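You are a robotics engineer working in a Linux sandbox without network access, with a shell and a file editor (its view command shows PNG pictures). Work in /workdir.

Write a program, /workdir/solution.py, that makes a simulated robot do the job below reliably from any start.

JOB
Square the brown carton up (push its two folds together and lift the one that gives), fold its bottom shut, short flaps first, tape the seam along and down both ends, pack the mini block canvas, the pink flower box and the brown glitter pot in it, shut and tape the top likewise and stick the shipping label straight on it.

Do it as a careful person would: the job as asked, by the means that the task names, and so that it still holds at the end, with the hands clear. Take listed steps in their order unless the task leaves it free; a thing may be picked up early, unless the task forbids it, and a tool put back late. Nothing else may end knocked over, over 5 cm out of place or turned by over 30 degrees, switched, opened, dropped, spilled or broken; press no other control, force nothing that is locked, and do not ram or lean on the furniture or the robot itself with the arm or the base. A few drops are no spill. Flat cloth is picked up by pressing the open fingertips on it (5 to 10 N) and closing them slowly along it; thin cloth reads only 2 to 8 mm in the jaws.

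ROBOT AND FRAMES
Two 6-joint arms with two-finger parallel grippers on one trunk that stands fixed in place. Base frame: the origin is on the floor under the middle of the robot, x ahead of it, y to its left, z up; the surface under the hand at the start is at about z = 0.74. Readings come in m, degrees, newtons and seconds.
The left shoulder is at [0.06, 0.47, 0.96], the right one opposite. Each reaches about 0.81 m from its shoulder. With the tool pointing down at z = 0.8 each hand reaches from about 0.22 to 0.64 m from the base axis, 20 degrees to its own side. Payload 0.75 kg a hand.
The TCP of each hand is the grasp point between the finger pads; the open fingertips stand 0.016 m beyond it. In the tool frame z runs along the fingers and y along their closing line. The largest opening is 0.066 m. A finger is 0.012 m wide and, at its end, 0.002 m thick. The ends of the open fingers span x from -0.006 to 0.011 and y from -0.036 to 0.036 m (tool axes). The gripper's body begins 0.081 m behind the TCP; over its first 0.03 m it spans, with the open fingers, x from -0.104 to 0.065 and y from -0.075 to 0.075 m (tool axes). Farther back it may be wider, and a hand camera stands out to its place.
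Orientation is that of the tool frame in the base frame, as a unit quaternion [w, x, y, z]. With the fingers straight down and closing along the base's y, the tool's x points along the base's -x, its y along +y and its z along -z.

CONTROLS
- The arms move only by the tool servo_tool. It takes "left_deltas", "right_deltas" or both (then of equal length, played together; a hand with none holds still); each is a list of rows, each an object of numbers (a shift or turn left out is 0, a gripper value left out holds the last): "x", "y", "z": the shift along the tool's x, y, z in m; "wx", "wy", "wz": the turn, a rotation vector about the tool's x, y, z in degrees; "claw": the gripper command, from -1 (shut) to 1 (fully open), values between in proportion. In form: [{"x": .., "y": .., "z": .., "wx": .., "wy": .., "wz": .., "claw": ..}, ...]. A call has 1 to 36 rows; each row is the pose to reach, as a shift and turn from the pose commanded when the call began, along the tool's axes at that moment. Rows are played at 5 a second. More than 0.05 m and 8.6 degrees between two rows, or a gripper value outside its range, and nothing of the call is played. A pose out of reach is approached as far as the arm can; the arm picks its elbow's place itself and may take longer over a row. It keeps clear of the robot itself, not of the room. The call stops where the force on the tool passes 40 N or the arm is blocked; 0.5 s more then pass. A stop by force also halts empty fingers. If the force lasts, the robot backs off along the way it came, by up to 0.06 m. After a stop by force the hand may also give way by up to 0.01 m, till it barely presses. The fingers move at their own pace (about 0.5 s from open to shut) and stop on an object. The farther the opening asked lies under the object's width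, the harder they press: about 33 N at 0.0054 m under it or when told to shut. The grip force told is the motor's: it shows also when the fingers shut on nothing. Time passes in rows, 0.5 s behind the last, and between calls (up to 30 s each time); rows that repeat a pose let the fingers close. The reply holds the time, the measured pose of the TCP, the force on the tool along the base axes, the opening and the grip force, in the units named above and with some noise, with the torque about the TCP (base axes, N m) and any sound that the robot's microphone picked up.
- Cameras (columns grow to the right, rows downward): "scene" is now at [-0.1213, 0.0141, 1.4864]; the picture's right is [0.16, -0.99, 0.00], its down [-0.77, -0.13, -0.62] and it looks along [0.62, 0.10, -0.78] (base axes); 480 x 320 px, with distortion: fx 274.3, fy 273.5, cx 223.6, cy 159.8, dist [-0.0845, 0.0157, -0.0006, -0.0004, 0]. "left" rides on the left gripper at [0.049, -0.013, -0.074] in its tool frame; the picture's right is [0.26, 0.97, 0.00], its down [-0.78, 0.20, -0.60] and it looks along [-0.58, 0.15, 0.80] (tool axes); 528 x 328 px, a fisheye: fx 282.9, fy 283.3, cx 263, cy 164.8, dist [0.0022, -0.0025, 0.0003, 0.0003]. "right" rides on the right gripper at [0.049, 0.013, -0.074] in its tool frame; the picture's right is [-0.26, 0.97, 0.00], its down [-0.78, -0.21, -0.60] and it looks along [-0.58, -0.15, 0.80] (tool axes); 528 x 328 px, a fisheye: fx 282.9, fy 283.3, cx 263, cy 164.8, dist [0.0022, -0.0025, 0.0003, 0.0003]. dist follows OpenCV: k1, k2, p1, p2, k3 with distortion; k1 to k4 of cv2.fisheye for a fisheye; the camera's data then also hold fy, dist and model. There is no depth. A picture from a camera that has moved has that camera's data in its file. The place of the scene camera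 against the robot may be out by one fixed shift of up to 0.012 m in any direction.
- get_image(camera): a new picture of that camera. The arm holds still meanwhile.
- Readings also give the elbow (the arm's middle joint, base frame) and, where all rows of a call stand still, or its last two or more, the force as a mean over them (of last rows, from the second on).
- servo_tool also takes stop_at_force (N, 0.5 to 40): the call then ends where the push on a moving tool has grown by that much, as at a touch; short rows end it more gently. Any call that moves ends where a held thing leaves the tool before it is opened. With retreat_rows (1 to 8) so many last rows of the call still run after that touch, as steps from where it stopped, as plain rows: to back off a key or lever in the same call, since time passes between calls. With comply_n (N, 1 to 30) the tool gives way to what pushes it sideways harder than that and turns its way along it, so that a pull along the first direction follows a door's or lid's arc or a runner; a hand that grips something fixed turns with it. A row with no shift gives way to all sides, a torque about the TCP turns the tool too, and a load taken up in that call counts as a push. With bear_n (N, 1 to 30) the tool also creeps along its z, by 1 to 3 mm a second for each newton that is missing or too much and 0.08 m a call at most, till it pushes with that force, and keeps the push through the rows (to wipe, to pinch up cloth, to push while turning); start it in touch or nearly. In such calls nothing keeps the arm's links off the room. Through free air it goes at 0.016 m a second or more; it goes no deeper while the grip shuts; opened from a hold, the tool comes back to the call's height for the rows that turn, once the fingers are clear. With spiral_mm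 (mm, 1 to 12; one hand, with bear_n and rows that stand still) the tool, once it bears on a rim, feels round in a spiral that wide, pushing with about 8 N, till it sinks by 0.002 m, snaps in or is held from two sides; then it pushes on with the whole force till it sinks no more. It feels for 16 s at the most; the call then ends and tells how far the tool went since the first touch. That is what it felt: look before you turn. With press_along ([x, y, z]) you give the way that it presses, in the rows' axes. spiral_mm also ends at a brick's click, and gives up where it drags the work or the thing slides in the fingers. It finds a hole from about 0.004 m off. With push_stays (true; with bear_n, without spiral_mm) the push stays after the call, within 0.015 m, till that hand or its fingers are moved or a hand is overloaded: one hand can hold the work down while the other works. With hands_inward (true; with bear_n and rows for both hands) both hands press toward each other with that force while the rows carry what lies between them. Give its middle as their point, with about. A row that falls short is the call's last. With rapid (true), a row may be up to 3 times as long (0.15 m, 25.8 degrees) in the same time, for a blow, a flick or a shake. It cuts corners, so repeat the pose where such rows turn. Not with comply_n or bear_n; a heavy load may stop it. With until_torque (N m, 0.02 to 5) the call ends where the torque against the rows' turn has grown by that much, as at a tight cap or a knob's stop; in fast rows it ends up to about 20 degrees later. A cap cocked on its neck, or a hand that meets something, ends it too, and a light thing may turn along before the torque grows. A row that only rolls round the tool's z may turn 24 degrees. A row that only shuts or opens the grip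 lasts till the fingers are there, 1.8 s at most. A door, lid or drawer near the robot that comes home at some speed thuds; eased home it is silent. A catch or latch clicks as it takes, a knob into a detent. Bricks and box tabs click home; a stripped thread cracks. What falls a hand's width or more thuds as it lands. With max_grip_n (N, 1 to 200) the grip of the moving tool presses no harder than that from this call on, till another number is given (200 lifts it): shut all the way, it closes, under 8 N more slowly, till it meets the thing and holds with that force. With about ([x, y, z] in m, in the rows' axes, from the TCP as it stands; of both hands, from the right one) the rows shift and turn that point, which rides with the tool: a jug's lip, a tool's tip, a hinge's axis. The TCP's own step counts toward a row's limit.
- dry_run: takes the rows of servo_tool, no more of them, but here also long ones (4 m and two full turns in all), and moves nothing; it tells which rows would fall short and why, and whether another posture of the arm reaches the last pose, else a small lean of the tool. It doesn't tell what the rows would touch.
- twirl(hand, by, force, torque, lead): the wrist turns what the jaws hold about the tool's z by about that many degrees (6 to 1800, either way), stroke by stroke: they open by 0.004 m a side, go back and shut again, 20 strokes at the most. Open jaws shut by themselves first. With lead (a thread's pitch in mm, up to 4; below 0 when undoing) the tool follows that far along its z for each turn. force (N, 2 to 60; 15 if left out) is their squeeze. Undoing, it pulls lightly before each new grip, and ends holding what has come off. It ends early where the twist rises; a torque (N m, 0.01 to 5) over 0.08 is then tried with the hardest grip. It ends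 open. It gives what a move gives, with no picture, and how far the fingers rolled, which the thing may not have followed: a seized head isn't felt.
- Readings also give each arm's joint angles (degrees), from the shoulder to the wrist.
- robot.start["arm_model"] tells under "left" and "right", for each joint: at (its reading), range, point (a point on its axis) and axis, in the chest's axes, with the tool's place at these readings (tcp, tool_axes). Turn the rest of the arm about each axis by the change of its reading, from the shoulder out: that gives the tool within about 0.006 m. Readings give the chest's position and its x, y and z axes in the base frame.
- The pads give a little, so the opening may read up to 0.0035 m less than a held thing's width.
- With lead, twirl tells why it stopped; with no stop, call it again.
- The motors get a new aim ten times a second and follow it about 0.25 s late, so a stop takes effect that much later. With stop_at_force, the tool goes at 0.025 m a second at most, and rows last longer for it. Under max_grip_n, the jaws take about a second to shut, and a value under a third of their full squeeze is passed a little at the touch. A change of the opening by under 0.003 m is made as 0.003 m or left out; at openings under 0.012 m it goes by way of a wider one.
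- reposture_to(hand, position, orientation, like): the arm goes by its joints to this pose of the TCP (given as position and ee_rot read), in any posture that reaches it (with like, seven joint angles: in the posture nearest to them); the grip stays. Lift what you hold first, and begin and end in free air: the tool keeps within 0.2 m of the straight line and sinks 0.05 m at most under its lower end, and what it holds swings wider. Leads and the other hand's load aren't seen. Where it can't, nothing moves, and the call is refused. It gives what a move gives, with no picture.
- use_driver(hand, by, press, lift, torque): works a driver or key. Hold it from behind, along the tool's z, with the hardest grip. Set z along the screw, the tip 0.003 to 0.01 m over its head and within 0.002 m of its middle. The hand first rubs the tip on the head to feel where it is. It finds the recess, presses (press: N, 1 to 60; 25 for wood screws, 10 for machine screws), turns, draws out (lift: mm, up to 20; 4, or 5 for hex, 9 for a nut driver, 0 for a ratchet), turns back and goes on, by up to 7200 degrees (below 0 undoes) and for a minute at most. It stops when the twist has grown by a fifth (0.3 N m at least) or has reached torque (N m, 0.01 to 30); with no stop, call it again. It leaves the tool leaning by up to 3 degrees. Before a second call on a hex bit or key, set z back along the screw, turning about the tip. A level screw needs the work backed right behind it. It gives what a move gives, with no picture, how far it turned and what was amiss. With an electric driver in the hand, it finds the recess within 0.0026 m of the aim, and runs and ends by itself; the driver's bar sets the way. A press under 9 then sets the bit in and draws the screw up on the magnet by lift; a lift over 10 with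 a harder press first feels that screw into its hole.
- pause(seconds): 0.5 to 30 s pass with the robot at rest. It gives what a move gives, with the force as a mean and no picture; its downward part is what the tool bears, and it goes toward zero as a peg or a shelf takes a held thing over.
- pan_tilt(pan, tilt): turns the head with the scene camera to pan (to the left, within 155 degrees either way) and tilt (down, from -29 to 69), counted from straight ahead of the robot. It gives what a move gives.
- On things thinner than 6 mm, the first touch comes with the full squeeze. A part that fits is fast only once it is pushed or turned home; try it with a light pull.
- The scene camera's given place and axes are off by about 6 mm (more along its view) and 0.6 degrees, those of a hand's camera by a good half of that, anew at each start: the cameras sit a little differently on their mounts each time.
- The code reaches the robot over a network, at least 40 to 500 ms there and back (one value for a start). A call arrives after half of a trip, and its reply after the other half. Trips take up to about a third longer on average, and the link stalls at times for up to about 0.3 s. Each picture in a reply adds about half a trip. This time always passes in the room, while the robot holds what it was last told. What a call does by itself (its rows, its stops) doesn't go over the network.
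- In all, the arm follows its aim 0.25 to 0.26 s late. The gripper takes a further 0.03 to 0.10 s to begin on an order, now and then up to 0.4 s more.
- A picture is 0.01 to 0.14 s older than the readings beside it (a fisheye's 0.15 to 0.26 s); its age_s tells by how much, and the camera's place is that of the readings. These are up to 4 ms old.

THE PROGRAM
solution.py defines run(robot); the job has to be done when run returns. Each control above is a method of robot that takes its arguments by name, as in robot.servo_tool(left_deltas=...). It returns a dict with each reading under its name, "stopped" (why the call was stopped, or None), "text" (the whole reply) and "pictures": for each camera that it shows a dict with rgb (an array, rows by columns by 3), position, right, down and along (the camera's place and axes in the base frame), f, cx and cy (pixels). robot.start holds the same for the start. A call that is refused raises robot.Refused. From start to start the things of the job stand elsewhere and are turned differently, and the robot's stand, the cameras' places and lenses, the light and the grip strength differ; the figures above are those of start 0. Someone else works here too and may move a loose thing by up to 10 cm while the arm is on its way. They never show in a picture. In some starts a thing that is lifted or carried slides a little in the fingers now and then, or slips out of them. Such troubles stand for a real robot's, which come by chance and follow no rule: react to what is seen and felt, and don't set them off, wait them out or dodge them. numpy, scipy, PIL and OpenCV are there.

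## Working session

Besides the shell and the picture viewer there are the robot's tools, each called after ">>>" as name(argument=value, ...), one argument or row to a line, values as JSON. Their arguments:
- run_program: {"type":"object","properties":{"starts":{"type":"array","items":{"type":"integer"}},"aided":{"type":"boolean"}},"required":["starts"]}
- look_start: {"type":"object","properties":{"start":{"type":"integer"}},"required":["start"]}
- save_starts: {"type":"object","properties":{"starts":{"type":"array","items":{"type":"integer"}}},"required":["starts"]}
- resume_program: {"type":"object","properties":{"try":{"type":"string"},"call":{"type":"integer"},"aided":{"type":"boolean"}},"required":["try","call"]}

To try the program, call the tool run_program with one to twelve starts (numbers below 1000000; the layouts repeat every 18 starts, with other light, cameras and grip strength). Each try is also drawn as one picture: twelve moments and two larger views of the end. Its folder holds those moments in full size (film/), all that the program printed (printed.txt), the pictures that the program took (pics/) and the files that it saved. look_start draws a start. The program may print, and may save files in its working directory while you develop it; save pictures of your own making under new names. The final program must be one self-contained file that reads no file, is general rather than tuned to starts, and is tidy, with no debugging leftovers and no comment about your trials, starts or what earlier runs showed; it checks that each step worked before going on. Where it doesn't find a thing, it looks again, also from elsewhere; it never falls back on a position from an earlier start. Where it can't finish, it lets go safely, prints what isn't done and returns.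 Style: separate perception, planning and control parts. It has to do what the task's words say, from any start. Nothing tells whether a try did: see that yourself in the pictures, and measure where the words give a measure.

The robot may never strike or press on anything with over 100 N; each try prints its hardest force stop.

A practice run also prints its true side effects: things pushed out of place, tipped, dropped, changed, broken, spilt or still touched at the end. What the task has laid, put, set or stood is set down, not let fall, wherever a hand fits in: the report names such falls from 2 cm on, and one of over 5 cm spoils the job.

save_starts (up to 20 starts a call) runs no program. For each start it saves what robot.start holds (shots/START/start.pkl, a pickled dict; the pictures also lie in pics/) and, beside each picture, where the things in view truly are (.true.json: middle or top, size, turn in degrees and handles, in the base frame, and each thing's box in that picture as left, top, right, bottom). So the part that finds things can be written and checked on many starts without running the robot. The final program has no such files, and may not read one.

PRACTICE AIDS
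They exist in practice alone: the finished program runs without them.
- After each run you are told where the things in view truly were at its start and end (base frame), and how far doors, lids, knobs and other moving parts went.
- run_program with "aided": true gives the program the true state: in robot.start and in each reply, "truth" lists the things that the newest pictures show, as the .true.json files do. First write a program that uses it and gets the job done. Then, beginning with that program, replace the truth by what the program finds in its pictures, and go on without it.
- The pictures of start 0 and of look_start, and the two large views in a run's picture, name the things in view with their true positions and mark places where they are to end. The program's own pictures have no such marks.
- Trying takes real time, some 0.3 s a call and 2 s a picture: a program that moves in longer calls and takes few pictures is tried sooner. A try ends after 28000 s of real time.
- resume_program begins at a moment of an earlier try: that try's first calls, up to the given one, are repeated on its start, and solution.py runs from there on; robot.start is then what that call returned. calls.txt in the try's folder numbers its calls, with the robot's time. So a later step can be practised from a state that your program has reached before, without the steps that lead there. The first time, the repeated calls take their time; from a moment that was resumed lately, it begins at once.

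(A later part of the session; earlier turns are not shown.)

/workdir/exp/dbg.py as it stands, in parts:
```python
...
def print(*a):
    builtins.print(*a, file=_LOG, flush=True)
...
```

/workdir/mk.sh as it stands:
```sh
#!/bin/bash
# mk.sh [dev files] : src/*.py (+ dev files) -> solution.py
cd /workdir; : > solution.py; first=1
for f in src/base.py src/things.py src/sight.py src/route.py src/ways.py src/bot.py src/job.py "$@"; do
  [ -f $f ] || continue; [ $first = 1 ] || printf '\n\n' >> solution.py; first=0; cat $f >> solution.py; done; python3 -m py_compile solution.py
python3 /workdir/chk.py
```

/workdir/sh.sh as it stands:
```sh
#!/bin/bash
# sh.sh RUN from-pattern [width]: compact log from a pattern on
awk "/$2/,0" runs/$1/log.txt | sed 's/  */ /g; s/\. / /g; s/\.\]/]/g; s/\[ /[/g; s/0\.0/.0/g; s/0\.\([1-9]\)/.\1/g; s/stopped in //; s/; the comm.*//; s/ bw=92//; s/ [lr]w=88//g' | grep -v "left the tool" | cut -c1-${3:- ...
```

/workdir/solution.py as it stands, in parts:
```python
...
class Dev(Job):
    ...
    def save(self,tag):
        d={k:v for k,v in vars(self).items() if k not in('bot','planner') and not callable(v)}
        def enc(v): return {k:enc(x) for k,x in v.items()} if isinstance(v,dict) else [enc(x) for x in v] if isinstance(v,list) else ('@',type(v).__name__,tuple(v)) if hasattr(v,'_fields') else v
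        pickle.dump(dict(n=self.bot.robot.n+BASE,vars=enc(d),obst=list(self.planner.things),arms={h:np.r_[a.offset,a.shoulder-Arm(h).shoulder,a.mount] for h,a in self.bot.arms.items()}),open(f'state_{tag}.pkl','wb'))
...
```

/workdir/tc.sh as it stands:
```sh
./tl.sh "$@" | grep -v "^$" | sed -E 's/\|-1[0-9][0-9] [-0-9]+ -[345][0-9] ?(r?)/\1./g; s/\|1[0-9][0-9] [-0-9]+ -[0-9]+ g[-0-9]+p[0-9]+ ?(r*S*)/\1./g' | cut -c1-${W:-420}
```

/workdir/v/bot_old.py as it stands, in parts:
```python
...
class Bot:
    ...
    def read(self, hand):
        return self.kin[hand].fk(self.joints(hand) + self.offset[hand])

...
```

>>> run_program(
  starts=[202,210,68,69,78,66],
  aided=true,
)

```text
start 202: the program ran to its end; ended at 603 s after 323 calls; force stops 0; side effects: none; picture: runs/136_start202/film.png
truly, at the start (base frame, m): mini block canvas middle [0.368, -0.006, 0.757], turned -172.0 degrees; brown carton inside top [0.435, -0.19, 0.823], turned -90.0 degrees; pink flower box middle [0.5, 0.171, 0.757], turned -3.0 degrees; brown glitter pot middle [0.449, -0.041, 0.76], turned 13.0 degrees; shipping label middle [0.595, 0.075, 0.815], turned -90.0 degrees; brown carton left bottom flap middle [0.393, -0.16, 0.748], turned to 0.0 degrees (shut 90.0, open 0.0); brown carton front bottom flap middle [0.389, -0.19, 0.742], turned to 0.0 degrees (shut 90.0, open 0.0); brown carton left wall middle [0.485, -0.16, 0.748], turned to 2.0 degrees (shut 90.0, open 0.0); brown carton back bottom flap middle [0.389, -0.35, 0.751], turned to 0.0 degrees (shut 90.0, open 0.0); label feeder middle [0.621, 0.075, 0.777], turned -90.0 degrees; brown carton back wall middle [0.485, -0.35, 0.751], turned to 178.0 degrees (shut 90.0, open 0.0); brown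 carton left top flap middle [0.577, -0.16, 0.748], turned to 0.0 degrees (shut 90.0, open 0.0); brown carton front top flap middle [0.581, -0.19, 0.742], turned to 0.0 degrees (shut 90.0, open 0.0)
truly, at the end (base frame, m): brown carton middle [0.313, -0.24, 0.876], turned -64.0 degrees; mini block canvas middle [0.349, 0.196, 0.757], turned -111.0 degrees; brown carton inside top [0.386, -0.204, 0.926], turned -64.0 degrees; pink flower box middle [0.5, 0.171, 0.757], turned -3.0 degrees; brown glitter pot middle [0.428, 0.277, 0.76], turned 53.0 degrees; shipping label middle [0.595, 0.075, 0.815], turned -90.0 degrees; brown carton right wall middle [0.437, -0.307, 0.876], turned to 87.6 degrees (shut 90.0, open 0.0); brown carton right bottom flap middle [0.42, -0.27, 0.925], turned to 94.9 degrees (shut 90.0, open 0.0); brown carton front bottom flap middle [0.349, -0.222, 0.932], turned to 90.3 degrees (shut 90.0, open 0.0); brown carton right top flap middle [0.437, -0.307, 0.784], turned to 0.0 degrees (shut 90.0, open 0.0); brown carton back bottom flap middle [0.426, -0.191, 0.932], turned to 90.4 degrees (shut 90.0, open 0.0); red tape gun middle [0.515, -0.612, 0.769], turned 10.0 degrees; brown carton front top flap middle [0.314, -0.239, 0.78], turned to 1.7 degrees (shut 90.0, open 0.0); brown carton left bottom flap middle [0.354, -0.143, 0.925], turned to 94.7 degrees (shut 90.0, open 0.0); brown carton back wall middle [0.462, -0.173, 0.876], turned to 92.4 degrees (shut 90.0, open 0.0); brown carton left wall middle [0.338, -0.106, 0.876], turned to 87.6 degrees (shut 90.0, open 0.0)
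truly, parts that move: brown carton left bottom flap turns from 90 (shut) to 0 (open) degrees: 0 at the start, 0 to 163.7 on the way, 94.7 at the end; brown carton front bottom flap turns from 90 (shut) to 0 (open) degrees: 0 at the start, -0.3 to 90.4 on the way, 90.3 at the end; brown carton left wall turns from 90 (shut) to 0 (open) degrees: 2 at the start, 2 to 135 on the way, 87.6 at the end; brown carton back bottom flap turns from 90 (shut) to 0 (open) degrees: 0 at the start, -0.8 to 90.4 on the way, 90.4 at the end; brown carton back wall turns from 90 (shut) to 0 (open) degrees: 178 at the start, 45 to 178 on the way, 92.4 at the end; brown carton left top flap turns from 90 (shut) to 0 (open) degrees: 0 at the start, 0 to 0 on the way, -0 at the end; brown carton front top flap turns from 90 (shut) to 0 (open) degrees: 0 at the start, -0.1 to 2.7 on the way, 1.7 at the end; brown carton back top flap turns from 90 (shut) to 0 (open) degrees: 0 at the start, 0 to 1.7 on the way, 0.9 at the end

start 210: the program ran to its end; ended at 713 s after 347 calls; force stops 0; side effects: none; picture: runs/136_start210/film.png
truly, at the start (base frame, m): mini block canvas middle [0.37, -0.049, 0.757], turned 175.0 degrees; brown carton inside top [0.493, -0.186, 0.823], turned -101.0 degrees; pink flower box middle [0.458, 0.131, 0.757], turned -13.0 degrees; brown glitter pot middle [0.517, -0.001, 0.76], turned -61.0 degrees; shipping label middle [0.627, 0.058, 0.815], turned -76.0 degrees; brown carton back bottom flap middle [0.416, -0.334, 0.751], turned to 0.0 degrees (shut 90.0, open 0.0); brown carton back wall middle [0.511, -0.353, 0.751], turned to 178.0 degrees (shut 90.0, open 0.0); brown carton front bottom flap middle [0.447, -0.177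, 0.742], turned to 0.0 degrees (shut 90.0, open 0.0); brown carton back top flap middle [0.605, -0.372, 0.751], turned to 0.0 degrees (shut 90.0, open 0.0); brown carton left bottom flap middle [0.457, -0.149, 0.748], turned to 0.0 degrees (shut 90.0, open 0.0); brown carton left wall middle [0.547, -0.166, 0.748], turned to 2.0 degrees (shut 90.0, open 0.0); red tape gun middle [0.524, -0.553, 0.769], turned 24.0 degrees; brown carton front top flap middle [0.636, -0.215, 0.742], turned to 0.0 degrees (shut 90.0, open 0.0); brown carton left top flap middle [0.638, -0.184, 0.748], turned to 0.0 degrees (shut 90.0, open 0.0); label feeder middle [0.653, 0.065, 0.777], turned -76.0 degrees; carton leaflet middle [0.817, -0.255, 0.873], turned -91.0 degrees
truly, at the end (base frame, m): brown carton middle [0.312, -0.254, 0.876], turned -61.0 degrees; mini block canvas middle [0.42, 0.281, 0.757], turned -150.0 degrees; brown carton inside top [0.384, -0.214, 0.926], turned -61.0 degrees; pink flower box middle [0.458, 0.131, 0.757], turned -13.0 degrees; brown glitter pot middle [0.342, 0.197, 0.76], turned -51.0 degrees; shipping label middle [0.627, 0.058, 0.815], turned -76.0 degrees; brown carton right bottom flap middle [0.421, -0.278, 0.924], turned to 95.5 degrees (shut 90.0, open 0.0); brown carton right wall middle [0.44, -0.314, 0.876], turned to 87.7 degrees (shut 90.0, open 0.0); brown carton front bottom flap middle [0.348, -0.234, 0.932], turned to 90.3 degrees (shut 90.0, open 0.0); brown carton right top flap middle [0.44, -0.314, 0.784], turned to 0.0 degrees (shut 90.0, open 0.0); brown carton back bottom flap middle [0.423, -0.199, 0.932], turned to 90.4 degrees (shut 90.0, open 0.0); red tape gun middle [0.528, -0.551, 0.769], turned 25.0 degrees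; brown carton front top flap middle [0.313, -0.254, 0.78], turned to 0.8 degrees (shut 90.0, open 0.0); brown carton left bottom flap middle [0.349, -0.155, 0.924], turned to 95.5 degrees (shut 90.0, open 0.0); brown carton back wall middle [0.458, -0.179, 0.876], turned to 92.3 degrees (shut 90.0, open 0.0); brown carton left wall middle [0.331, -0.119, 0.876], turned to 87.7 degrees (shut 90.0, open 0.0)
truly, parts that move: brown carton back bottom flap turns from 90 (shut) to 0 (open) degrees: 0 at the start, -0.4 to 90.5 on the way, 90.4 at the end; brown carton back wall turns from 90 (shut) to 0 (open) degrees: 178 at the start, 45 to 178 on the way, 92.3 at the end; brown carton front bottom flap turns from 90 (shut) to 0 (open) degrees: 0 at the start, 0 to 90.4 on the way, 90.3 at the end; brown carton back top flap turns from 90 (shut) to 0 (open) degrees: 0 at the start, -0.6 to 2.3 on the way, 0.3 at the end; brown carton left bottom flap turns from 90 (shut) to 0 (open) degrees: 0 at the start, 0 to 163.9 on the way, 95.5 at the end; brown carton left wall turns from 90 (shut) to 0 (open) degrees: 2 at the start, 2 to 135 on the way, 87.7 at the end; brown carton front top flap turns from 90 (shut) to 0 (open) degrees: 0 at the start, -0.2 to 1.2 on the way, 0.8 at the end; brown carton left top flap turns from 90 (shut) to 0 (open) degrees: 0 at the start, 0 to 1.3 on the way, 1.1 at the end

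start 68: the program ran to its end; ended at 672 s after 351 calls; force stops 1, the hardest at 40 N; side effects: none; picture: runs/136_start68/film.png
truly, at the start (base frame, m): mini block canvas middle [0.342, 0.115, 0.757], turned -80.0 degrees; brown carton inside top [0.395, -0.087, 0.823], turned -109.0 degrees; pink flower box middle [0.476, 0.231, 0.757], turned 53.0 degrees; brown glitter pot middle [0.446, 0.129, 0.76], turned 141.0 degrees; shipping label middle [0.598, 0.183, 0.815], turned -107.0 degrees; brown carton left bottom flap middle [0.364, -0.044, 0.748], turned to 0.0 degrees (shut 90.0, open 0.0); brown carton front bottom flap middle [0.35, -0.072, 0.742], turned to 0.0 degrees (shut 90.0, open 0.0); brown carton left wall middle [0.451, -0.074, 0.748], turned to 2.0 degrees (shut 90.0, open 0.0); brown carton back bottom flap middle [0.298, -0.223, 0.751], turned to 0.0 degrees (shut 90.0, open 0.0); brown carton back wall middle [0.39, -0.254, 0.751], turned to 178.0 degrees (shut 90.0, open 0.0); brown carton left top flap middle [0.539, -0.105, 0.748], turned to 0.0 degrees (shut 90.0, open 0.0); brown carton front top flap middle [0.533, -0.134, 0.742], turned to 0.0 degrees (shut 90.0, open 0.0); brown carton back top flap middle [0.481, -0.285, 0.751], turned to 0.0 degrees (shut 90.0, open 0.0); label feeder middle [0.623, 0.175, 0.777], turned -107.0 degrees
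truly, at the end (base frame, m): brown carton middle [0.301, -0.24, 0.876], turned -65.0 degrees; mini block canvas middle [0.338, 0.202, 0.757], turned -110.0 degrees; brown carton inside top [0.376, -0.206, 0.926], turned -65.0 degrees; pink flower box middle [0.476, 0.231, 0.757], turned 53.0 degrees; brown glitter pot middle [0.446, 0.129, 0.76], turned 141.0 degrees; shipping label middle [0.598, 0.183, 0.815], turned -107.0 degrees; brown carton right wall middle [0.424, -0.31, 0.876], turned to 87.6 degrees (shut 90.0, open 0.0); brown carton right bottom flap middle [0.408, -0.273, 0.923], turned to 97.2 degrees (shut 90.0, open 0.0); brown carton front bottom flap middle [0.338, -0.223, 0.932], turned to 90.3 degrees (shut 90.0, open 0.0); red tape gun middle [0.472, -0.502, 0.769], turned 11.0 degrees; brown carton right top flap middle [0.424, -0.31, 0.784], turned to 0.0 degrees (shut 90.0, open 0.0); brown carton back bottom flap middle [0.416, -0.194, 0.932], turned to 90.5 degrees (shut 90.0, open 0.0); brown carton front top flap middle [0.302, -0.239, 0.78], turned to 1.2 degrees (shut 90.0, open 0.0); brown carton left bottom flap middle [0.346, -0.144, 0.924], turned to 96.4 degrees (shut 90.0, open 0.0); brown carton back wall middle [0.453, -0.177, 0.876], turned to 92.4 degrees (shut 90.0, open 0.0); label feeder middle [0.623, 0.175, 0.777], turned -107.0 degrees
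truly, parts that move: brown carton left bottom flap turns from 90 (shut) to 0 (open) degrees: 0 at the start, 0 to 165.8 on the way, 96.4 at the end; brown carton front bottom flap turns from 90 (shut) to 0 (open) degrees: 0 at the start, -0.9 to 90.5 on the way, 90.3 at the end; brown carton left wall turns from 90 (shut) to 0 (open) degrees: 2 at the start, 2 to 135 on the way, 87.6 at the end; brown carton back bottom flap turns from 90 (shut) to 0 (open) degrees: 0 at the start, -1.4 to 90.5 on the way, 90.5 at the end; brown carton back wall turns from 90 (shut) to 0 (open) degrees: 178 at the start, 45 to 178 on the way, 92.4 at the end; brown carton left top flap turns from 90 (shut) to 0 (open) degrees: 0 at the start, 0 to 0 on the way, -0 at the end; brown carton front top flap turns from 90 (shut) to 0 (open) degrees: 0 at the start, -1 to 1.2 on the way, 1.2 at the end; brown carton back top flap turns from 90 (shut) to 0 (open) degrees: 0 at the start, -0.1 to 3.2 on the way, 0.8 at the end

start 69: the program ran to its end; ended at 584 s after 305 calls; force stops 0; side effects: none; picture: runs/136_start69/film.png
truly, at the start (base frame, m): brown carton middle [0.425, -0.116, 0.742], turned -74.0 degrees; mini block canvas middle [0.351, 0.064, 0.757], turned -97.0 degrees; brown carton inside top [0.377, -0.129, 0.823], turned -74.0 degrees; pink flower box middle [0.327, 0.185, 0.757], turned -151.0 degrees; brown glitter pot middle [0.449, 0.071, 0.76], turned 72.0 degrees; shipping label middle [0.533, 0.184, 0.815], turned -79.0 degrees; brown carton left bottom flap middle [0.328, -0.112, 0.748], turned to 0.0 degrees (shut 90.0, open 0.0); brown carton front bottom flap middle [0.332, -0.142, 0.742], turned to 0.0 degrees (shut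 90.0, open 0.0); brown carton left wall middle [0.417, -0.087, 0.748], turned to 2.0 degrees (shut 90.0, open 0.0); label feeder middle [0.558, 0.189, 0.777], turned -79.0 degrees; brown carton left top flap middle [0.506, -0.062, 0.748], turned to 0.0 degrees (shut 90.0, open 0.0); brown carton back bottom flap middle [0.375, -0.296, 0.751], turned to 0.0 degrees (shut 90.0, open 0.0); brown carton front top flap middle [0.518, -0.09, 0.742], turned to 0.0 degrees (shut 90.0, open 0.0); brown carton back wall middle [0.468, -0.27, 0.751], turned to 178.0 degrees (shut 90.0, open 0.0); brown carton back top flap middle [0.561, -0.243, 0.751], turned to 0.0 degrees (shut 90.0, open 0.0)
truly, at the end (base frame, m): brown carton middle [0.328, -0.224, 0.876], turned -67.0 degrees; mini block canvas middle [0.386, 0.281, 0.757], turned -110.0 degrees; brown carton inside top [0.403, -0.191, 0.926], turned -67.0 degrees; pink flower box middle [0.327, 0.185, 0.757], turned -151.0 degrees; brown glitter pot middle [0.449, 0.071, 0.76], turned 72.0 degrees; shipping label middle [0.533, 0.184, 0.815], turned -79.0 degrees; brown carton right wall middle [0.449, -0.297, 0.876], turned to 87.7 degrees (shut 90.0, open 0.0); brown carton right bottom flap middle [0.434, -0.259, 0.924], turned to 95.9 degrees (shut 90.0, open 0.0); red tape gun middle [0.449, -0.516, 0.769], turned 10.0 degrees; brown carton front bottom flap middle [0.366, -0.207, 0.932], turned to 90.3 degrees (shut 90.0, open 0.0); brown carton right top flap middle [0.449, -0.297, 0.784], turned to 0.0 degrees (shut 90.0, open 0.0); brown carton back bottom flap middle [0.444, -0.181, 0.932], turned to 90.4 degrees (shut 90.0, open 0.0); label feeder middle [0.558, 0.189, 0.777], turned -79.0 degrees; brown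 carton front top flap middle [0.329, -0.223, 0.78], turned to 1.3 degrees (shut 90.0, open 0.0); brown carton left bottom flap middle [0.375, -0.129, 0.924], turned to 95.9 degrees (shut 90.0, open 0.0); brown carton back wall middle [0.481, -0.165, 0.876], turned to 92.3 degrees (shut 90.0, open 0.0)
truly, parts that move: brown carton left bottom flap turns from 90 (shut) to 0 (open) degrees: 0 at the start, 0 to 166.1 on the way, 95.9 at the end; brown carton front bottom flap turns from 90 (shut) to 0 (open) degrees: 0 at the start, -0.5 to 90.5 on the way, 90.3 at the end; brown carton left wall turns from 90 (shut) to 0 (open) degrees: 2 at the start, 2 to 135 on the way, 87.7 at the end; brown carton left top flap turns from 90 (shut) to 0 (open) degrees: 0 at the start, 0 to 0 on the way, -0 at the end; brown carton back bottom flap turns from 90 (shut) to 0 (open) degrees: 0 at the start, -0.9 to 90.5 on the way, 90.4 at the end; brown carton front top flap turns from 90 (shut) to 0 (open) degrees: 0 at the start, -1.5 to 1.4 on the way, 1.3 at the end; brown carton back wall turns from 90 (shut) to 0 (open) degrees: 178 at the start, 45 to 178 on the way, 92.3 at the end; brown carton back top flap turns from 90 (shut) to 0 (open) degrees: 0 at the start, -0.2 to 3.5 on the way, -0.2 at the end

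start 78: the program ran to its end; ended at 612 s after 324 calls; force stops 0; side effects: none; picture: runs/136_start78/film.png
truly, at the start (base frame, m): brown carton middle [0.375, -0.004, 0.742], turned -90.0 degrees; mini block canvas middle [0.35, 0.185, 0.757], turned 127.0 degrees; brown carton inside top [0.326, -0.004, 0.823], turned -90.0 degrees; pink flower box middle [0.322, 0.303, 0.757], turned -160.0 degrees; brown glitter pot middle [0.572, 0.075, 0.76], turned 75.0 degrees; shipping label middle [0.581, 0.219, 0.815], turned -87.0 degrees; brown carton left bottom flap middle [0.283, 0.026, 0.748], turned to 0.0 degrees (shut 90.0, open 0.0); brown carton front bottom flap middle [0.279, -0.004, 0.742], turned to 0.0 degrees (shut 90.0, open 0.0); brown carton left wall middle [0.375, 0.026, 0.748], turned to 2.0 degrees (shut 90.0, open 0.0); brown carton back bottom flap middle [0.28, -0.164, 0.751], turned to 0.0 degrees (shut 90.0, open 0.0); brown carton back wall middle [0.377, -0.164, 0.751], turned to 178.0 degrees (shut 90.0, open 0.0); brown carton left top flap middle [0.468, 0.027, 0.748], turned to 0.0 degrees (shut 90.0, open 0.0); label feeder middle [0.607, 0.22, 0.777], turned -87.0 degrees; brown carton front top flap middle [0.472, -0.003, 0.742], turned to 0.0 degrees (shut 90.0, open 0.0); brown carton back top flap middle [0.473, -0.163, 0.751], turned to 0.0 degrees (shut 90.0, open 0.0)
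truly, at the end (base frame, m): brown carton middle [0.307, -0.239, 0.876], turned -66.0 degrees; mini block canvas middle [0.35, 0.185, 0.757], turned 127.0 degrees; brown carton inside top [0.382, -0.205, 0.926], turned -66.0 degrees; pink flower box middle [0.322, 0.303, 0.757], turned -160.0 degrees; brown glitter pot middle [0.572, 0.075, 0.76], turned 75.0 degrees; shipping label middle [0.581, 0.219, 0.815], turned -87.0 degrees; brown carton right wall middle [0.429, -0.31, 0.876], turned to 87.6 degrees (shut 90.0, open 0.0); brown carton right bottom flap middle [0.414, -0.273, 0.925], turned to 95.1 degrees (shut 90.0, open 0.0); brown carton front bottom flap middle [0.344, -0.222, 0.932], turned to 90.4 degrees (shut 90.0, open 0.0); red tape gun middle [0.473, -0.491, 0.769], turned -4.0 degrees; brown carton right top flap middle [0.429, -0.31, 0.784], turned to 0.0 degrees (shut 90.0, open 0.0); brown carton back bottom flap middle [0.422, -0.194, 0.932], turned to 90.4 degrees (shut 90.0, open 0.0); brown carton front top flap middle [0.308, -0.239, 0.78], turned to 0.9 degrees (shut 90.0, open 0.0); brown carton left bottom flap middle [0.352, -0.144, 0.923], turned to 97.4 degrees (shut 90.0, open 0.0); brown carton back wall middle [0.459, -0.177, 0.876], turned to 92.4 degrees (shut 90.0, open 0.0); label feeder middle [0.607, 0.22, 0.777], turned -87.0 degrees
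truly, parts that move: brown carton left bottom flap turns from 90 (shut) to 0 (open) degrees: 0 at the start, 0 to 168.1 on the way, 97.4 at the end; brown carton front bottom flap turns from 90 (shut) to 0 (open) degrees: 0 at the start, -0.4 to 90.5 on the way, 90.4 at the end; brown carton left wall turns from 90 (shut) to 0 (open) degrees: 2 at the start, 2 to 135 on the way, 87.6 at the end; brown carton back bottom flap turns from 90 (shut) to 0 (open) degrees: 0 at the start, -1 to 90.4 on the way, 90.4 at the end; brown carton back wall turns from 90 (shut) to 0 (open) degrees: 178 at the start, 45 to 178 on the way, 92.4 at the end; brown carton left top flap turns from 90 (shut) to 0 (open) degrees: 0 at the start, 0 to 0 on the way, -0 at the end; brown carton front top flap turns from 90 (shut) to 0 (open) degrees: 0 at the start, -0.7 to 0.9 on the way, 0.9 at the end; brown carton back top flap turns from 90 (shut) to 0 (open) degrees: 0 at the start, -0.2 to 2.6 on the way, 1 at the end

start 66: the program ran to its end; ended at 529 s after 317 calls; force stops 0; side effects: none; picture: runs/136_start66/film.png
truly, at the start (base frame, m): mini block canvas middle [0.37, -0.049, 0.757], turned 175.0 degrees; brown carton inside top [0.493, -0.186, 0.823], turned -101.0 degrees; pink flower box middle [0.458, 0.131, 0.757], turned -13.0 degrees; brown glitter pot middle [0.517, -0.001, 0.76], turned -61.0 degrees; shipping label middle [0.627, 0.058, 0.815], turned -76.0 degrees; brown carton front bottom flap middle [0.447, -0.177, 0.742], turned to 0.0 degrees (shut 90.0, open 0.0); brown carton left bottom flap middle [0.457, -0.149, 0.748], turned to 0.0 degrees (shut 90.0, open 0.0); brown carton back bottom flap middle [0.416,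 -0.334, 0.751], turned to 0.0 degrees (shut 90.0, open 0.0); brown carton left wall middle [0.547, -0.166, 0.748], turned to 2.0 degrees (shut 90.0, open 0.0); brown carton back wall middle [0.511, -0.353, 0.751], turned to 178.0 degrees (shut 90.0, open 0.0); brown carton left top flap middle [0.638, -0.184, 0.748], turned to 0.0 degrees (shut 90.0, open 0.0); brown carton front top flap middle [0.636, -0.215, 0.742], turned to 0.0 degrees (shut 90.0, open 0.0); brown carton back top flap middle [0.605, -0.372, 0.751], turned to 0.0 degrees (shut 90.0, open 0.0)
truly, at the end (base frame, m): brown carton middle [0.302, -0.237, 0.876], turned -65.0 degrees; mini block canvas middle [0.422, 0.278, 0.757], turned -150.0 degrees; brown carton inside top [0.376, -0.203, 0.926], turned -65.0 degrees; pink flower box middle [0.458, 0.131, 0.757], turned -13.0 degrees; brown glitter pot middle [0.343, 0.198, 0.76], turned -51.0 degrees; shipping label middle [0.627, 0.058, 0.815], turned -76.0 degrees; brown carton right wall middle [0.424, -0.307, 0.876], turned to 87.6 degrees (shut 90.0, open 0.0); brown carton right bottom flap middle [0.409, -0.27, 0.924], turned to 95.6 degrees (shut 90.0, open 0.0); brown carton front bottom flap middle [0.339, -0.22, 0.932], turned to 90.3 degrees (shut 90.0, open 0.0); brown carton right top flap middle [0.424, -0.307, 0.784], turned to -0.0 degrees (shut 90.0, open 0.0); brown carton back bottom flap middle [0.416, -0.191, 0.932], turned to 90.4 degrees (shut 90.0, open 0.0); red tape gun middle [0.527, -0.554, 0.769], turned 23.0 degrees; brown carton front top flap middle [0.303, -0.237, 0.78], turned to 1.3 degrees (shut 90.0, open 0.0); brown carton left bottom flap middle [0.346, -0.141, 0.924], turned to 96.1 degrees (shut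 90.0, open 0.0); brown carton back wall middle [0.453, -0.174, 0.876], turned to 92.4 degrees (shut 90.0, open 0.0); brown carton left wall middle [0.33, -0.104, 0.876], turned to 87.6 degrees (shut 90.0, open 0.0)
truly, parts that move: brown carton front bottom flap turns from 90 (shut) to 0 (open) degrees: 0 at the start, 0 to 90.4 on the way, 90.3 at the end; brown carton left bottom flap turns from 90 (shut) to 0 (open) degrees: 0 at the start, 0 to 164.2 on the way, 96.1 at the end; brown carton back bottom flap turns from 90 (shut) to 0 (open) degrees: 0 at the start, -0.2 to 90.5 on the way, 90.4 at the end; brown carton left wall turns from 90 (shut) to 0 (open) degrees: 2 at the start, 2 to 135 on the way, 87.6 at the end; brown carton back wall turns from 90 (shut) to 0 (open) degrees: 178 at the start, 45 to 178 on the way, 92.4 at the end; brown carton left top flap turns from 90 (shut) to 0 (open) degrees: 0 at the start, 0 to 1.6 on the way, 1.4 at the end; brown carton front top flap turns from 90 (shut) to 0 (open) degrees: 0 at the start, 0 to 1.4 on the way, 1.3 at the end; brown carton back top flap turns from 90 (shut) to 0 (open) degrees: 0 at the start, 0 to 2.6 on the way, 0.7 at the end
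```

```bash
cd /workdir && cat tl.sh; W=520 ./tc.sh 136_start{202,210,68,69,78,66}
```

```text
#!/bin/bash
# compact tape log
for r in "$@"; do echo $r; ./sh.sh $r "== tape" 200 | grep -E "^ roll |^ tape \[|TP|^== tape|TROUBLE" | awk '/^==/{print $2; next} /TROUBLE/{print buf; print; buf=""; next} /TP/{sub(/.*roller /,""); sub(/ tilt.*/,""); buf=buf $0; next} /tape \[/{c++; sub(/ tape /,""); t=t $0; if(c%3==0) {print buf; print "     " t; buf="";t=""}; next} /\[-\.15 /{next} {sub(/.*-> \[/,""); sub(/\] \[[^]]*\]/,""); buf=buf "|" $0}' | sed 's/  */ /g;s/, rip/r/g;s/rip/r/g;s/snap/S/g;s/ |/|/g'; done
136_start202
tape
|-83 1 37|n9 d6[-81 10 33]..r...|-101 -9 -26 r|-100 -11 -14 [-120 -2 -18]|-53 -14 9 rr|n-9 d5[-80 -9 11]|25 -9 12 rrr|n0 d9[10 -3 11]|93 -14 11 rr|n-2 d11[81 -7 10]|144 -15 9 g1p-4 rr.[133 -12 -45]r......[133 -17 -70]|n-45 d-1[133 -17 -70].r.[134 -4 -37]..r....[133 -6 -72].S.[135 -12 -64]|-119 1 62 
 [69 66 63 63 62 64 62 62 65 63 66][75 69 49 43 40 40 43 39 37 21 -3 -1][87 79 53 51 51 50 51 51 8 0 0 0]
136_start210
tape
|-83 3 40|n6 d2[-77 8 37].r...|-100 -2 -26 r|-99 -3 -14 r[-122 3 -14]|-56 -9 8 rr|n-7 d1[-68 -4 11]|28 -5 8 rrr|n0 d5[14 3 11]|97 -10 7 rr|n1 d9[84 0 11]|143 -11 9 g2p-0 rr.[130 -2 -9]...r...[130 -6 -45]|n-3 d4[130 -5 -45].r.[130 3 -15]..r...r.[129 3 -44].r.S.[131 6 -41]|-121 3 62 
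 [71 64 65 62 63 61 63 63 63 63 63][87 74 48 53 48 45 43 45 46 1 5 0][85 86 71 62 58 61 60 60 3 -1 0 -1]
136_start68
tape
|-83 2 39|n6 d5[-76 11 37].r..r.|-106 -7 -27|-105 -10 -16 r[-120 4 -16]|-60 -12 11 rr|n-6 d6[-69 -1 11]|21 -9 13 rrr|n-5 d5[19 -3 11]|87 -7 13 rr|n-0 d9[86 -3 11]|144 -13 9 g2p-3 rr.[130 -7 -40]..r....[130 -7 -67]|n-4 d3[130 -7 -67].r.[129 -1 -35]...r...[130 -3 -64].S.[132 -8 -63]|-120 3 62 
 [66 63 63 62 63 62 63 63 62 63 62][74 71 45 38 36 34 32 31 32 -1 0 0][84 87 88 66 68 66 65 68 22 -1 1 -1]
136_start69
tape
|-83 1 38|n2 d-1[-76 5 35]..|-97 7 -48|-95 5 -50 r|-95 6 -44|-94 3 -39|-95 -0 -27|-95 -3 -14 [-121 5 -11]|-54 -7 6 rr|n-10 d-4[-70 -2 11]|26 -2 9 rrr|n-3 d-3[16 3 10]|92 -1 9 rr|n-2 d2[82 3 11]|145 -5 9 g3p-3 rr.[130 -4 -16]...r...[131 -7 -40]|n-9 d-9[131 -7 -40].r.[131 5 -12]...r...[130 4 -43]r...S.[131 -0 -34]|-119 3 61 r, S[-97 0 66]
 [61 60 60 57 59 61 58 59 57 58 54][70 67 41 36 37 35 35 34 35 5 -1 -1][87 89 78 67 63 62 62 58 29 0 -1 -1]
136_start78
tape
|-82 3 37|n5 d5[-80 10 34].r...|-108 -7 -28 r|-107 -8 -15 r[-121 3 -16]|-60 -10 12 rr|n-6 d5[-63 -3 11]|23 -7 13 rr|n-3 d6[23 -1 11]|87 -7 13 rr|n-2 d8[87 -2 11]|144 -12 9 g1p-1 rr.[130 -6 -39].r.....[130 -10 -69]|n-9 d-3[130 -10 -69].r.[130 -1 -38]..r....[130 0 -68].S.[133 -4 -67]|-120 3 62 
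 [68 67 63 68 66 63 63 63 65 64 63][80 79 58 54 49 53 53 54 55 5 1 0][79 82 76 62 62 64 64 66 40 0 0 -1]
136_start66
tape
|-82 1 40|n4 d3[-75 7 37].r...|-106 -6 -25 r|-105 -9 -15 [-120 -1 -16]|-56 -11 11 rrr|n-8 d1[-55 -4 12]|28 -7 10 rrr|n-2 d3[30 -1 11]|97 -10 8 rr|n-0 d6[98 1 11]|144 -9 10 g0p-0 rr.[131 -2 -25]r..r..r..[131 -7 -53]|n-4 d0[131 -7 -53].r.[130 -0 -21]..r..r..[130 -9 -52].S.[132 -17 -49]|-118 2 60 
 [69 61 63 62 64 62 62 63 62 62 63][72 72 67 44 44 42 41 41 40 -2 1 0][86 86 60 58 57 55 56 55 18 -1 0 -1]
```

```bash
cd /workdir && ./mk.sh && cp solution.py old/final_137.py && python3 -c "import ast;ast.parse(open('solution.py').read())" && wc solution.py && grep -c "truth" solution.py; ./tl.sh 136_start69 | cut -c1-900; grep -n "stop" runs/136_start68/log.txt | head -5; python3 - <<'E'
from PIL import Image
im=Image.open('/workdir/runs/136_start69/film.png'); print(im.size)
w,h=im.size
im.crop((0,int(h*0.58),w,h)).save('/workdir/v/a.png')
E
```

```text
  2595  15753 127821 solution.py
0
136_start69
tape
|-83 1 38|n2 d-1[-76 5 35]|-127 0 -51|-107 5 -49|-97 7 -48|-95 5 -50 r|-95 6 -44|-94 3 -39|-95 -0 -27|-95 -3 -14 [-121 5 -11]|-54 -7 6 rr|n-10 d-4[-70 -2 11]|26 -2 9 rrr|n-3 d-3[16 3 10]|92 -1 9 rr|n-2 d2[82 3 11]|145 -5 9 g3p-3 r|117 -1 -13 g4p0 r[130 -4 -16]|124 -1 -20 g8p5|125 -2 -23 g8p6|125 -4 -27 g10p6|125 -4 -32 g10p6 r|126 -4 -40 g10p7|126 -4 -46 g10p6 [131 -7 -40]|n-9 d-9[131 -7 -40]|138 12 -45 g10p6|125 9 -18 g10p6 r[131 5 -12]|126 9 -19 g10p7|126 9 -21 g10p7|125 8 -25 g10p7|126 8 -37 g10p7 r|125 8 -39 g10p7|126 7 -49 g10p7 [130 4 -43]|127 4 -49 g11p7 r|128 4 -47 g11p7|129 3 -45 g11p7|131 3 -44 g11p7 S[131 -0 -34]|-119 3 61 r, S[-97 0 66]
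 [61 60 60 57 59 61 58 59 57 58 54][70 67 41 36 37 35 35 34 35 5 -1 -1][87 89 78 67 63 62 62 58 29 0 -1 -1]
52:   !! call 133 STOP stopped in row 3 (right hand): the force on the tool passed its limit at 40 N (the readings are from after the
71:   !! call 190 STOP stopped in row 7 (right hand): the held thing left the tool; the commanded pose is now the measured one
72:   !! call 192 STOP stopped in row 3 (right hand): the held thing left the tool; the commanded pose is now the measured one
75:   !! call 200 STOP stopped in row 7 (right hand): the held thing left the tool; the commanded pose is now the measured one
(1280, 1000)
```

View /workdir/v/a.png

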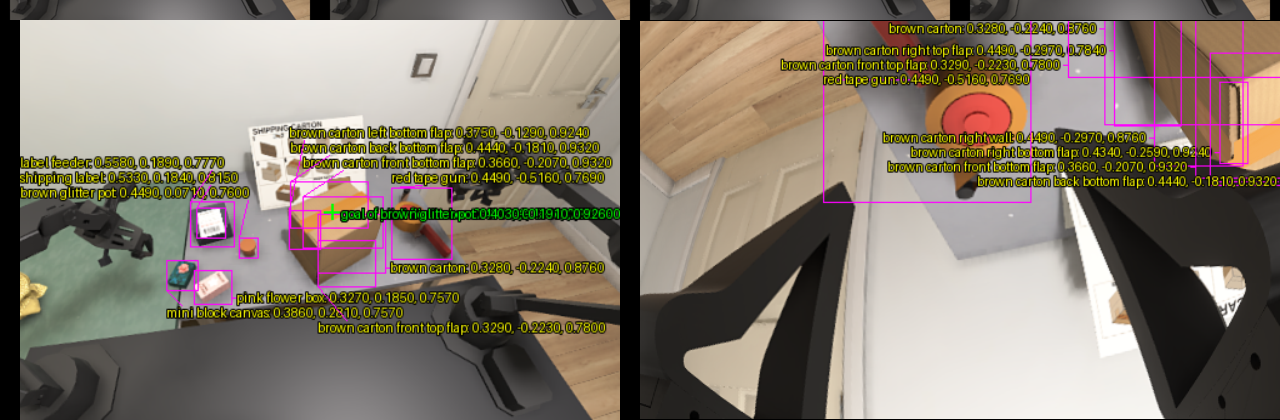

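>>> run_program(
  starts=[212,213,214,215,216,217,218,219,220,221,222,228],
)

```text
start 212: the program ran to its end; ended at 1658 s after 783 calls; force stops 0; side effects: none; picture: runs/137_start212/film.png
truly, at the start (base frame, m): mini block canvas middle [0.342, 0.115, 0.757], turned -80.0 degrees; brown carton inside top [0.395, -0.087, 0.823], turned -109.0 degrees; pink flower box middle [0.476, 0.23, 0.757], turned 53.0 degrees; brown glitter pot middle [0.447, 0.129, 0.76], turned 141.0 degrees; shipping label middle [0.599, 0.182, 0.815], turned -107.0 degrees; brown carton back bottom flap middle [0.298, -0.223, 0.751], turned to 0.0 degrees (shut 90.0, open 0.0); brown carton front bottom flap middle [0.35, -0.072, 0.742], turned to 0.0 degrees (shut 90.0, open 0.0); brown carton left bottom flap middle [0.364, -0.045, 0.748], turned to 0.0 degrees (shut 90.0, open 0.0); brown carton back wall middle [0.389, -0.254, 0.751], turned to 178.0 degrees (shut 90.0, open 0.0); brown carton left wall middle [0.451, -0.075, 0.748], turned to 2.0 degrees (shut 90.0, open 0.0); brown carton back top flap middle [0.481, -0.286, 0.751], turned to 0.0 degrees (shut 90.0, open 0.0); brown carton front top flap middle [0.533, -0.134, 0.742], turned to 0.0 degrees (shut 90.0, open 0.0); brown carton left top flap middle [0.539, -0.105, 0.748], turned to 0.0 degrees (shut 90.0, open 0.0)
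truly, at the end (base frame, m): brown carton middle [0.457, -0.173, 0.797], turned -68.0 degrees; shipping label middle [0.352, -0.214, 0.855], turned -158.0 degrees; brown carton right top flap middle [0.408, -0.272, 0.846], turned to 94.0 degrees (shut 90.0, open 0.0); red tape gun middle [0.463, -0.489, 0.769], turned 15.0 degrees; brown carton right wall middle [0.425, -0.31, 0.797], turned to 88.0 degrees (shut 90.0, open 0.0); brown carton back top flap middle [0.346, -0.224, 0.853], turned to 90.3 degrees (shut 90.0, open 0.0); brown carton back wall middle [0.308, -0.239, 0.797], turned to 92.0 degrees (shut 90.0, open 0.0); brown carton front top flap middle [0.42, -0.188, 0.853], turned to 90.4 degrees (shut 90.0, open 0.0); brown carton left top flap middle [0.357, -0.139, 0.846], turned to 94.8 degrees (shut 90.0, open 0.0); label feeder middle [0.623, 0.175, 0.777], turned -107.0 degrees
truly, parts that move: brown carton back bottom flap turns from 90 (shut) to 0 (open) degrees: 0 at the start, -0.5 to 90.5 on the way, 90 at the end; brown carton front bottom flap turns from 90 (shut) to 0 (open) degrees: 0 at the start, -0.1 to 90.5 on the way, 90 at the end; brown carton left bottom flap turns from 90 (shut) to 0 (open) degrees: 0 at the start, 0 to 168.6 on the way, 89.7 at the end; brown carton back wall turns from 90 (shut) to 0 (open) degrees: 178 at the start, 45 to 178 on the way, 92 at the end; brown carton left wall turns from 90 (shut) to 0 (open) degrees: 2 at the start, 2 to 135 on the way, 88 at the end; brown carton back top flap turns from 90 (shut) to 0 (open) degrees: 0 at the start, -1.8 to 90.4 on the way, 90.3 at the end; brown carton front top flap turns from 90 (shut) to 0 (open) degrees: 0 at the start, -0.1 to 90.4 on the way,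 90.4 at the end; brown carton left top flap turns from 90 (shut) to 0 (open) degrees: 0 at the start, 0 to 163.3 on the way, 94.8 at the end
The job is done.

start 213: the program ran to its end; ended at 1305 s after 611 calls; force stops 0; side effects: none; picture: runs/137_start213/film.png
truly, at the start (base frame, m): brown carton middle [0.425, -0.116, 0.742], turned -74.0 degrees; mini block canvas middle [0.351, 0.064, 0.757], turned -97.0 degrees; brown carton inside top [0.377, -0.129, 0.823], turned -74.0 degrees; pink flower box middle [0.327, 0.186, 0.757], turned -151.0 degrees; brown glitter pot middle [0.449, 0.071, 0.76], turned 72.0 degrees; shipping label middle [0.533, 0.184, 0.815], turned -79.0 degrees; brown carton left bottom flap middle [0.328, -0.112, 0.748], turned to 0.0 degrees (shut 90.0, open 0.0); brown carton front bottom flap middle [0.332, -0.142, 0.742], turned to 0.0 degrees (shut 90.0, open 0.0); brown carton left wall middle [0.417, -0.087, 0.748], turned to 2.0 degrees (shut 90.0, open 0.0); label feeder middle [0.558, 0.189, 0.777], turned -79.0 degrees; brown carton back bottom flap middle [0.376, -0.296, 0.751], turned to 0.0 degrees (shut 90.0, open 0.0); brown carton back wall middle [0.468, -0.269, 0.751], turned to 178.0 degrees (shut 90.0, open 0.0); brown carton left top flap middle [0.506, -0.061, 0.748], turned to 0.0 degrees (shut 90.0, open 0.0); brown carton front top flap middle [0.518, -0.089, 0.742], turned to 0.0 degrees (shut 90.0, open 0.0); brown carton back top flap middle [0.561, -0.243, 0.751], turned to 0.0 degrees (shut 90.0, open 0.0)
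truly, at the end (base frame, m): brown carton middle [0.463, -0.159, 0.797], turned -69.0 degrees; shipping label middle [0.354, -0.196, 0.855], turned -160.0 degrees; red tape gun middle [0.452, -0.519, 0.769], turned 9.0 degrees; brown carton right top flap middle [0.412, -0.259, 0.847], turned to 93.7 degrees (shut 90.0, open 0.0); brown carton right wall middle [0.428, -0.296, 0.797], turned to 87.6 degrees (shut 90.0, open 0.0); brown carton back top flap middle [0.351, -0.209, 0.853], turned to 90.3 degrees (shut 90.0, open 0.0); brown carton back wall middle [0.313, -0.224, 0.797], turned to 92.4 degrees (shut 90.0, open 0.0); label feeder middle [0.558, 0.189, 0.777], turned -79.0 degrees; brown carton front top flap middle [0.425, -0.174, 0.853], turned to 90.4 degrees (shut 90.0, open 0.0); brown carton left top flap middle [0.364, -0.124, 0.844], turned to 96.9 degrees (shut 90.0, open 0.0); brown carton left wall middle [0.348, -0.087, 0.797], turned to 87.6 degrees (shut 90.0, open 0.0)
truly, parts that move: brown carton left bottom flap turns from 90 (shut) to 0 (open) degrees: 0 at the start, 0 to 166.1 on the way, 89.7 at the end; brown carton front bottom flap turns from 90 (shut) to 0 (open) degrees: 0 at the start, -0.3 to 90.5 on the way, 90 at the end; brown carton left wall turns from 90 (shut) to 0 (open) degrees: 2 at the start, 2 to 135 on the way, 87.6 at the end; brown carton back bottom flap turns from 90 (shut) to 0 (open) degrees: 0 at the start, -1.3 to 90.4 on the way, 90.1 at the end; brown carton back wall turns from 90 (shut) to 0 (open) degrees: 178 at the start, 45 to 178 on the way, 92.4 at the end; brown carton left top flap turns from 90 (shut) to 0 (open) degrees: 0 at the start, 0 to 168.9 on the way, 96.9 at the end; brown carton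 front top flap turns from 90 (shut) to 0 (open) degrees: 0 at the start, -1.9 to 90.5 on the way, 90.4 at the end; brown carton back top flap turns from 90 (shut) to 0 (open) degrees: 0 at the start, -1.8 to 90.4 on the way, 90.3 at the end
The job is done.

start 214: the program ran to its end; ended at 1170 s after 630 calls; force stops 0; side effects: none; picture: runs/137_start214/film.png
truly, at the start (base frame, m): brown carton middle [0.363, -0.181, 0.742], turned -79.0 degrees; mini block canvas middle [0.36, 0.059, 0.757], turned 124.0 degrees; brown carton inside top [0.315, -0.19, 0.823], turned -79.0 degrees; pink flower box middle [0.332, 0.204, 0.757], turned 126.0 degrees; brown glitter pot middle [0.481, 0.001, 0.76], turned 33.0 degrees; shipping label middle [0.555, 0.129, 0.815], turned -73.0 degrees; brown carton left wall middle [0.358, -0.151, 0.748], turned to 2.0 degrees (shut 90.0, open 0.0); brown carton back wall middle [0.394, -0.338, 0.751], turned to 178.0 degrees (shut 90.0, open 0.0); brown carton left bottom flap middle [0.267, -0.169, 0.748], turned to 0.0 degrees (shut 90.0, open 0.0); brown carton front bottom flap middle [0.269, -0.199, 0.742], turned to 0.0 degrees (shut 90.0, open 0.0); brown carton back bottom flap middle [0.299, -0.356, 0.751], turned to 0.0 degrees (shut 90.0, open 0.0); brown carton left top flap middle [0.449, -0.133, 0.748], turned to 0.0 degrees (shut 90.0, open 0.0); brown carton front top flap middle [0.458, -0.162, 0.742], turned to 0.0 degrees (shut 90.0, open 0.0); brown carton back top flap middle [0.488, -0.319, 0.751], turned to 0.0 degrees (shut 90.0, open 0.0); label feeder middle [0.579, 0.136, 0.777], turned -73.0 degrees; red tape gun middle [0.418, -0.522, 0.769], turned 24.0 degrees
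truly, at the end (base frame, m): brown carton middle [0.462, -0.155, 0.797], turned -68.0 degrees; shipping label middle [0.35, -0.195, 0.855], turned -159.0 degrees; red tape gun middle [0.41, -0.527, 0.769], turned 20.0 degrees; brown carton right top flap middle [0.412, -0.255, 0.844], turned to 97.5 degrees (shut 90.0, open 0.0); brown carton right wall middle [0.428, -0.292, 0.797], turned to 87.6 degrees (shut 90.0, open 0.0); brown carton back top flap middle [0.35, -0.206, 0.853], turned to 90.4 degrees (shut 90.0, open 0.0); brown carton back wall middle [0.312, -0.221, 0.797], turned to 92.4 degrees (shut 90.0, open 0.0); brown carton front top flap middle [0.424, -0.17, 0.853], turned to 90.4 degrees (shut 90.0, open 0.0); label feeder middle [0.579, 0.136, 0.777], turned -73.0 degrees; brown carton left top flap middle [0.362, -0.121, 0.845], turned to 95.3 degrees (shut 90.0, open 0.0); brown carton left wall middle [0.345, -0.084, 0.797], turned to 87.6 degrees (shut 90.0, open 0.0)
truly, parts that move: brown carton left wall turns from 90 (shut) to 0 (open) degrees: 2 at the start, 2 to 135 on the way, 87.6 at the end; brown carton back wall turns from 90 (shut) to 0 (open) degrees: 178 at the start, 45 to 178 on the way, 92.4 at the end; brown carton left bottom flap turns from 90 (shut) to 0 (open) degrees: 0 at the start, 0 to 167.5 on the way, 89.7 at the end; brown carton front bottom flap turns from 90 (shut) to 0 (open) degrees: 0 at the start, 0 to 90.5 on the way, 90.1 at the end; brown carton back bottom flap turns from 90 (shut) to 0 (open) degrees: 0 at the start, -0.1 to 90.4 on the way, 90 at the end; brown carton left top flap turns from 90 (shut) to 0 (open) degrees: 0 at the start, 0 to 166.1 on the way, 95.3 at the end; brown carton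 front top flap turns from 90 (shut) to 0 (open) degrees: 0 at the start, -2.7 to 90.4 on the way, 90.4 at the end; brown carton back top flap turns from 90 (shut) to 0 (open) degrees: 0 at the start, -1.8 to 90.5 on the way, 90.4 at the end
The job is done.

start 215: the program ran to its end; ended at 1326 s after 651 calls; force stops 0; side effects: none; picture: runs/137_start215/film.png
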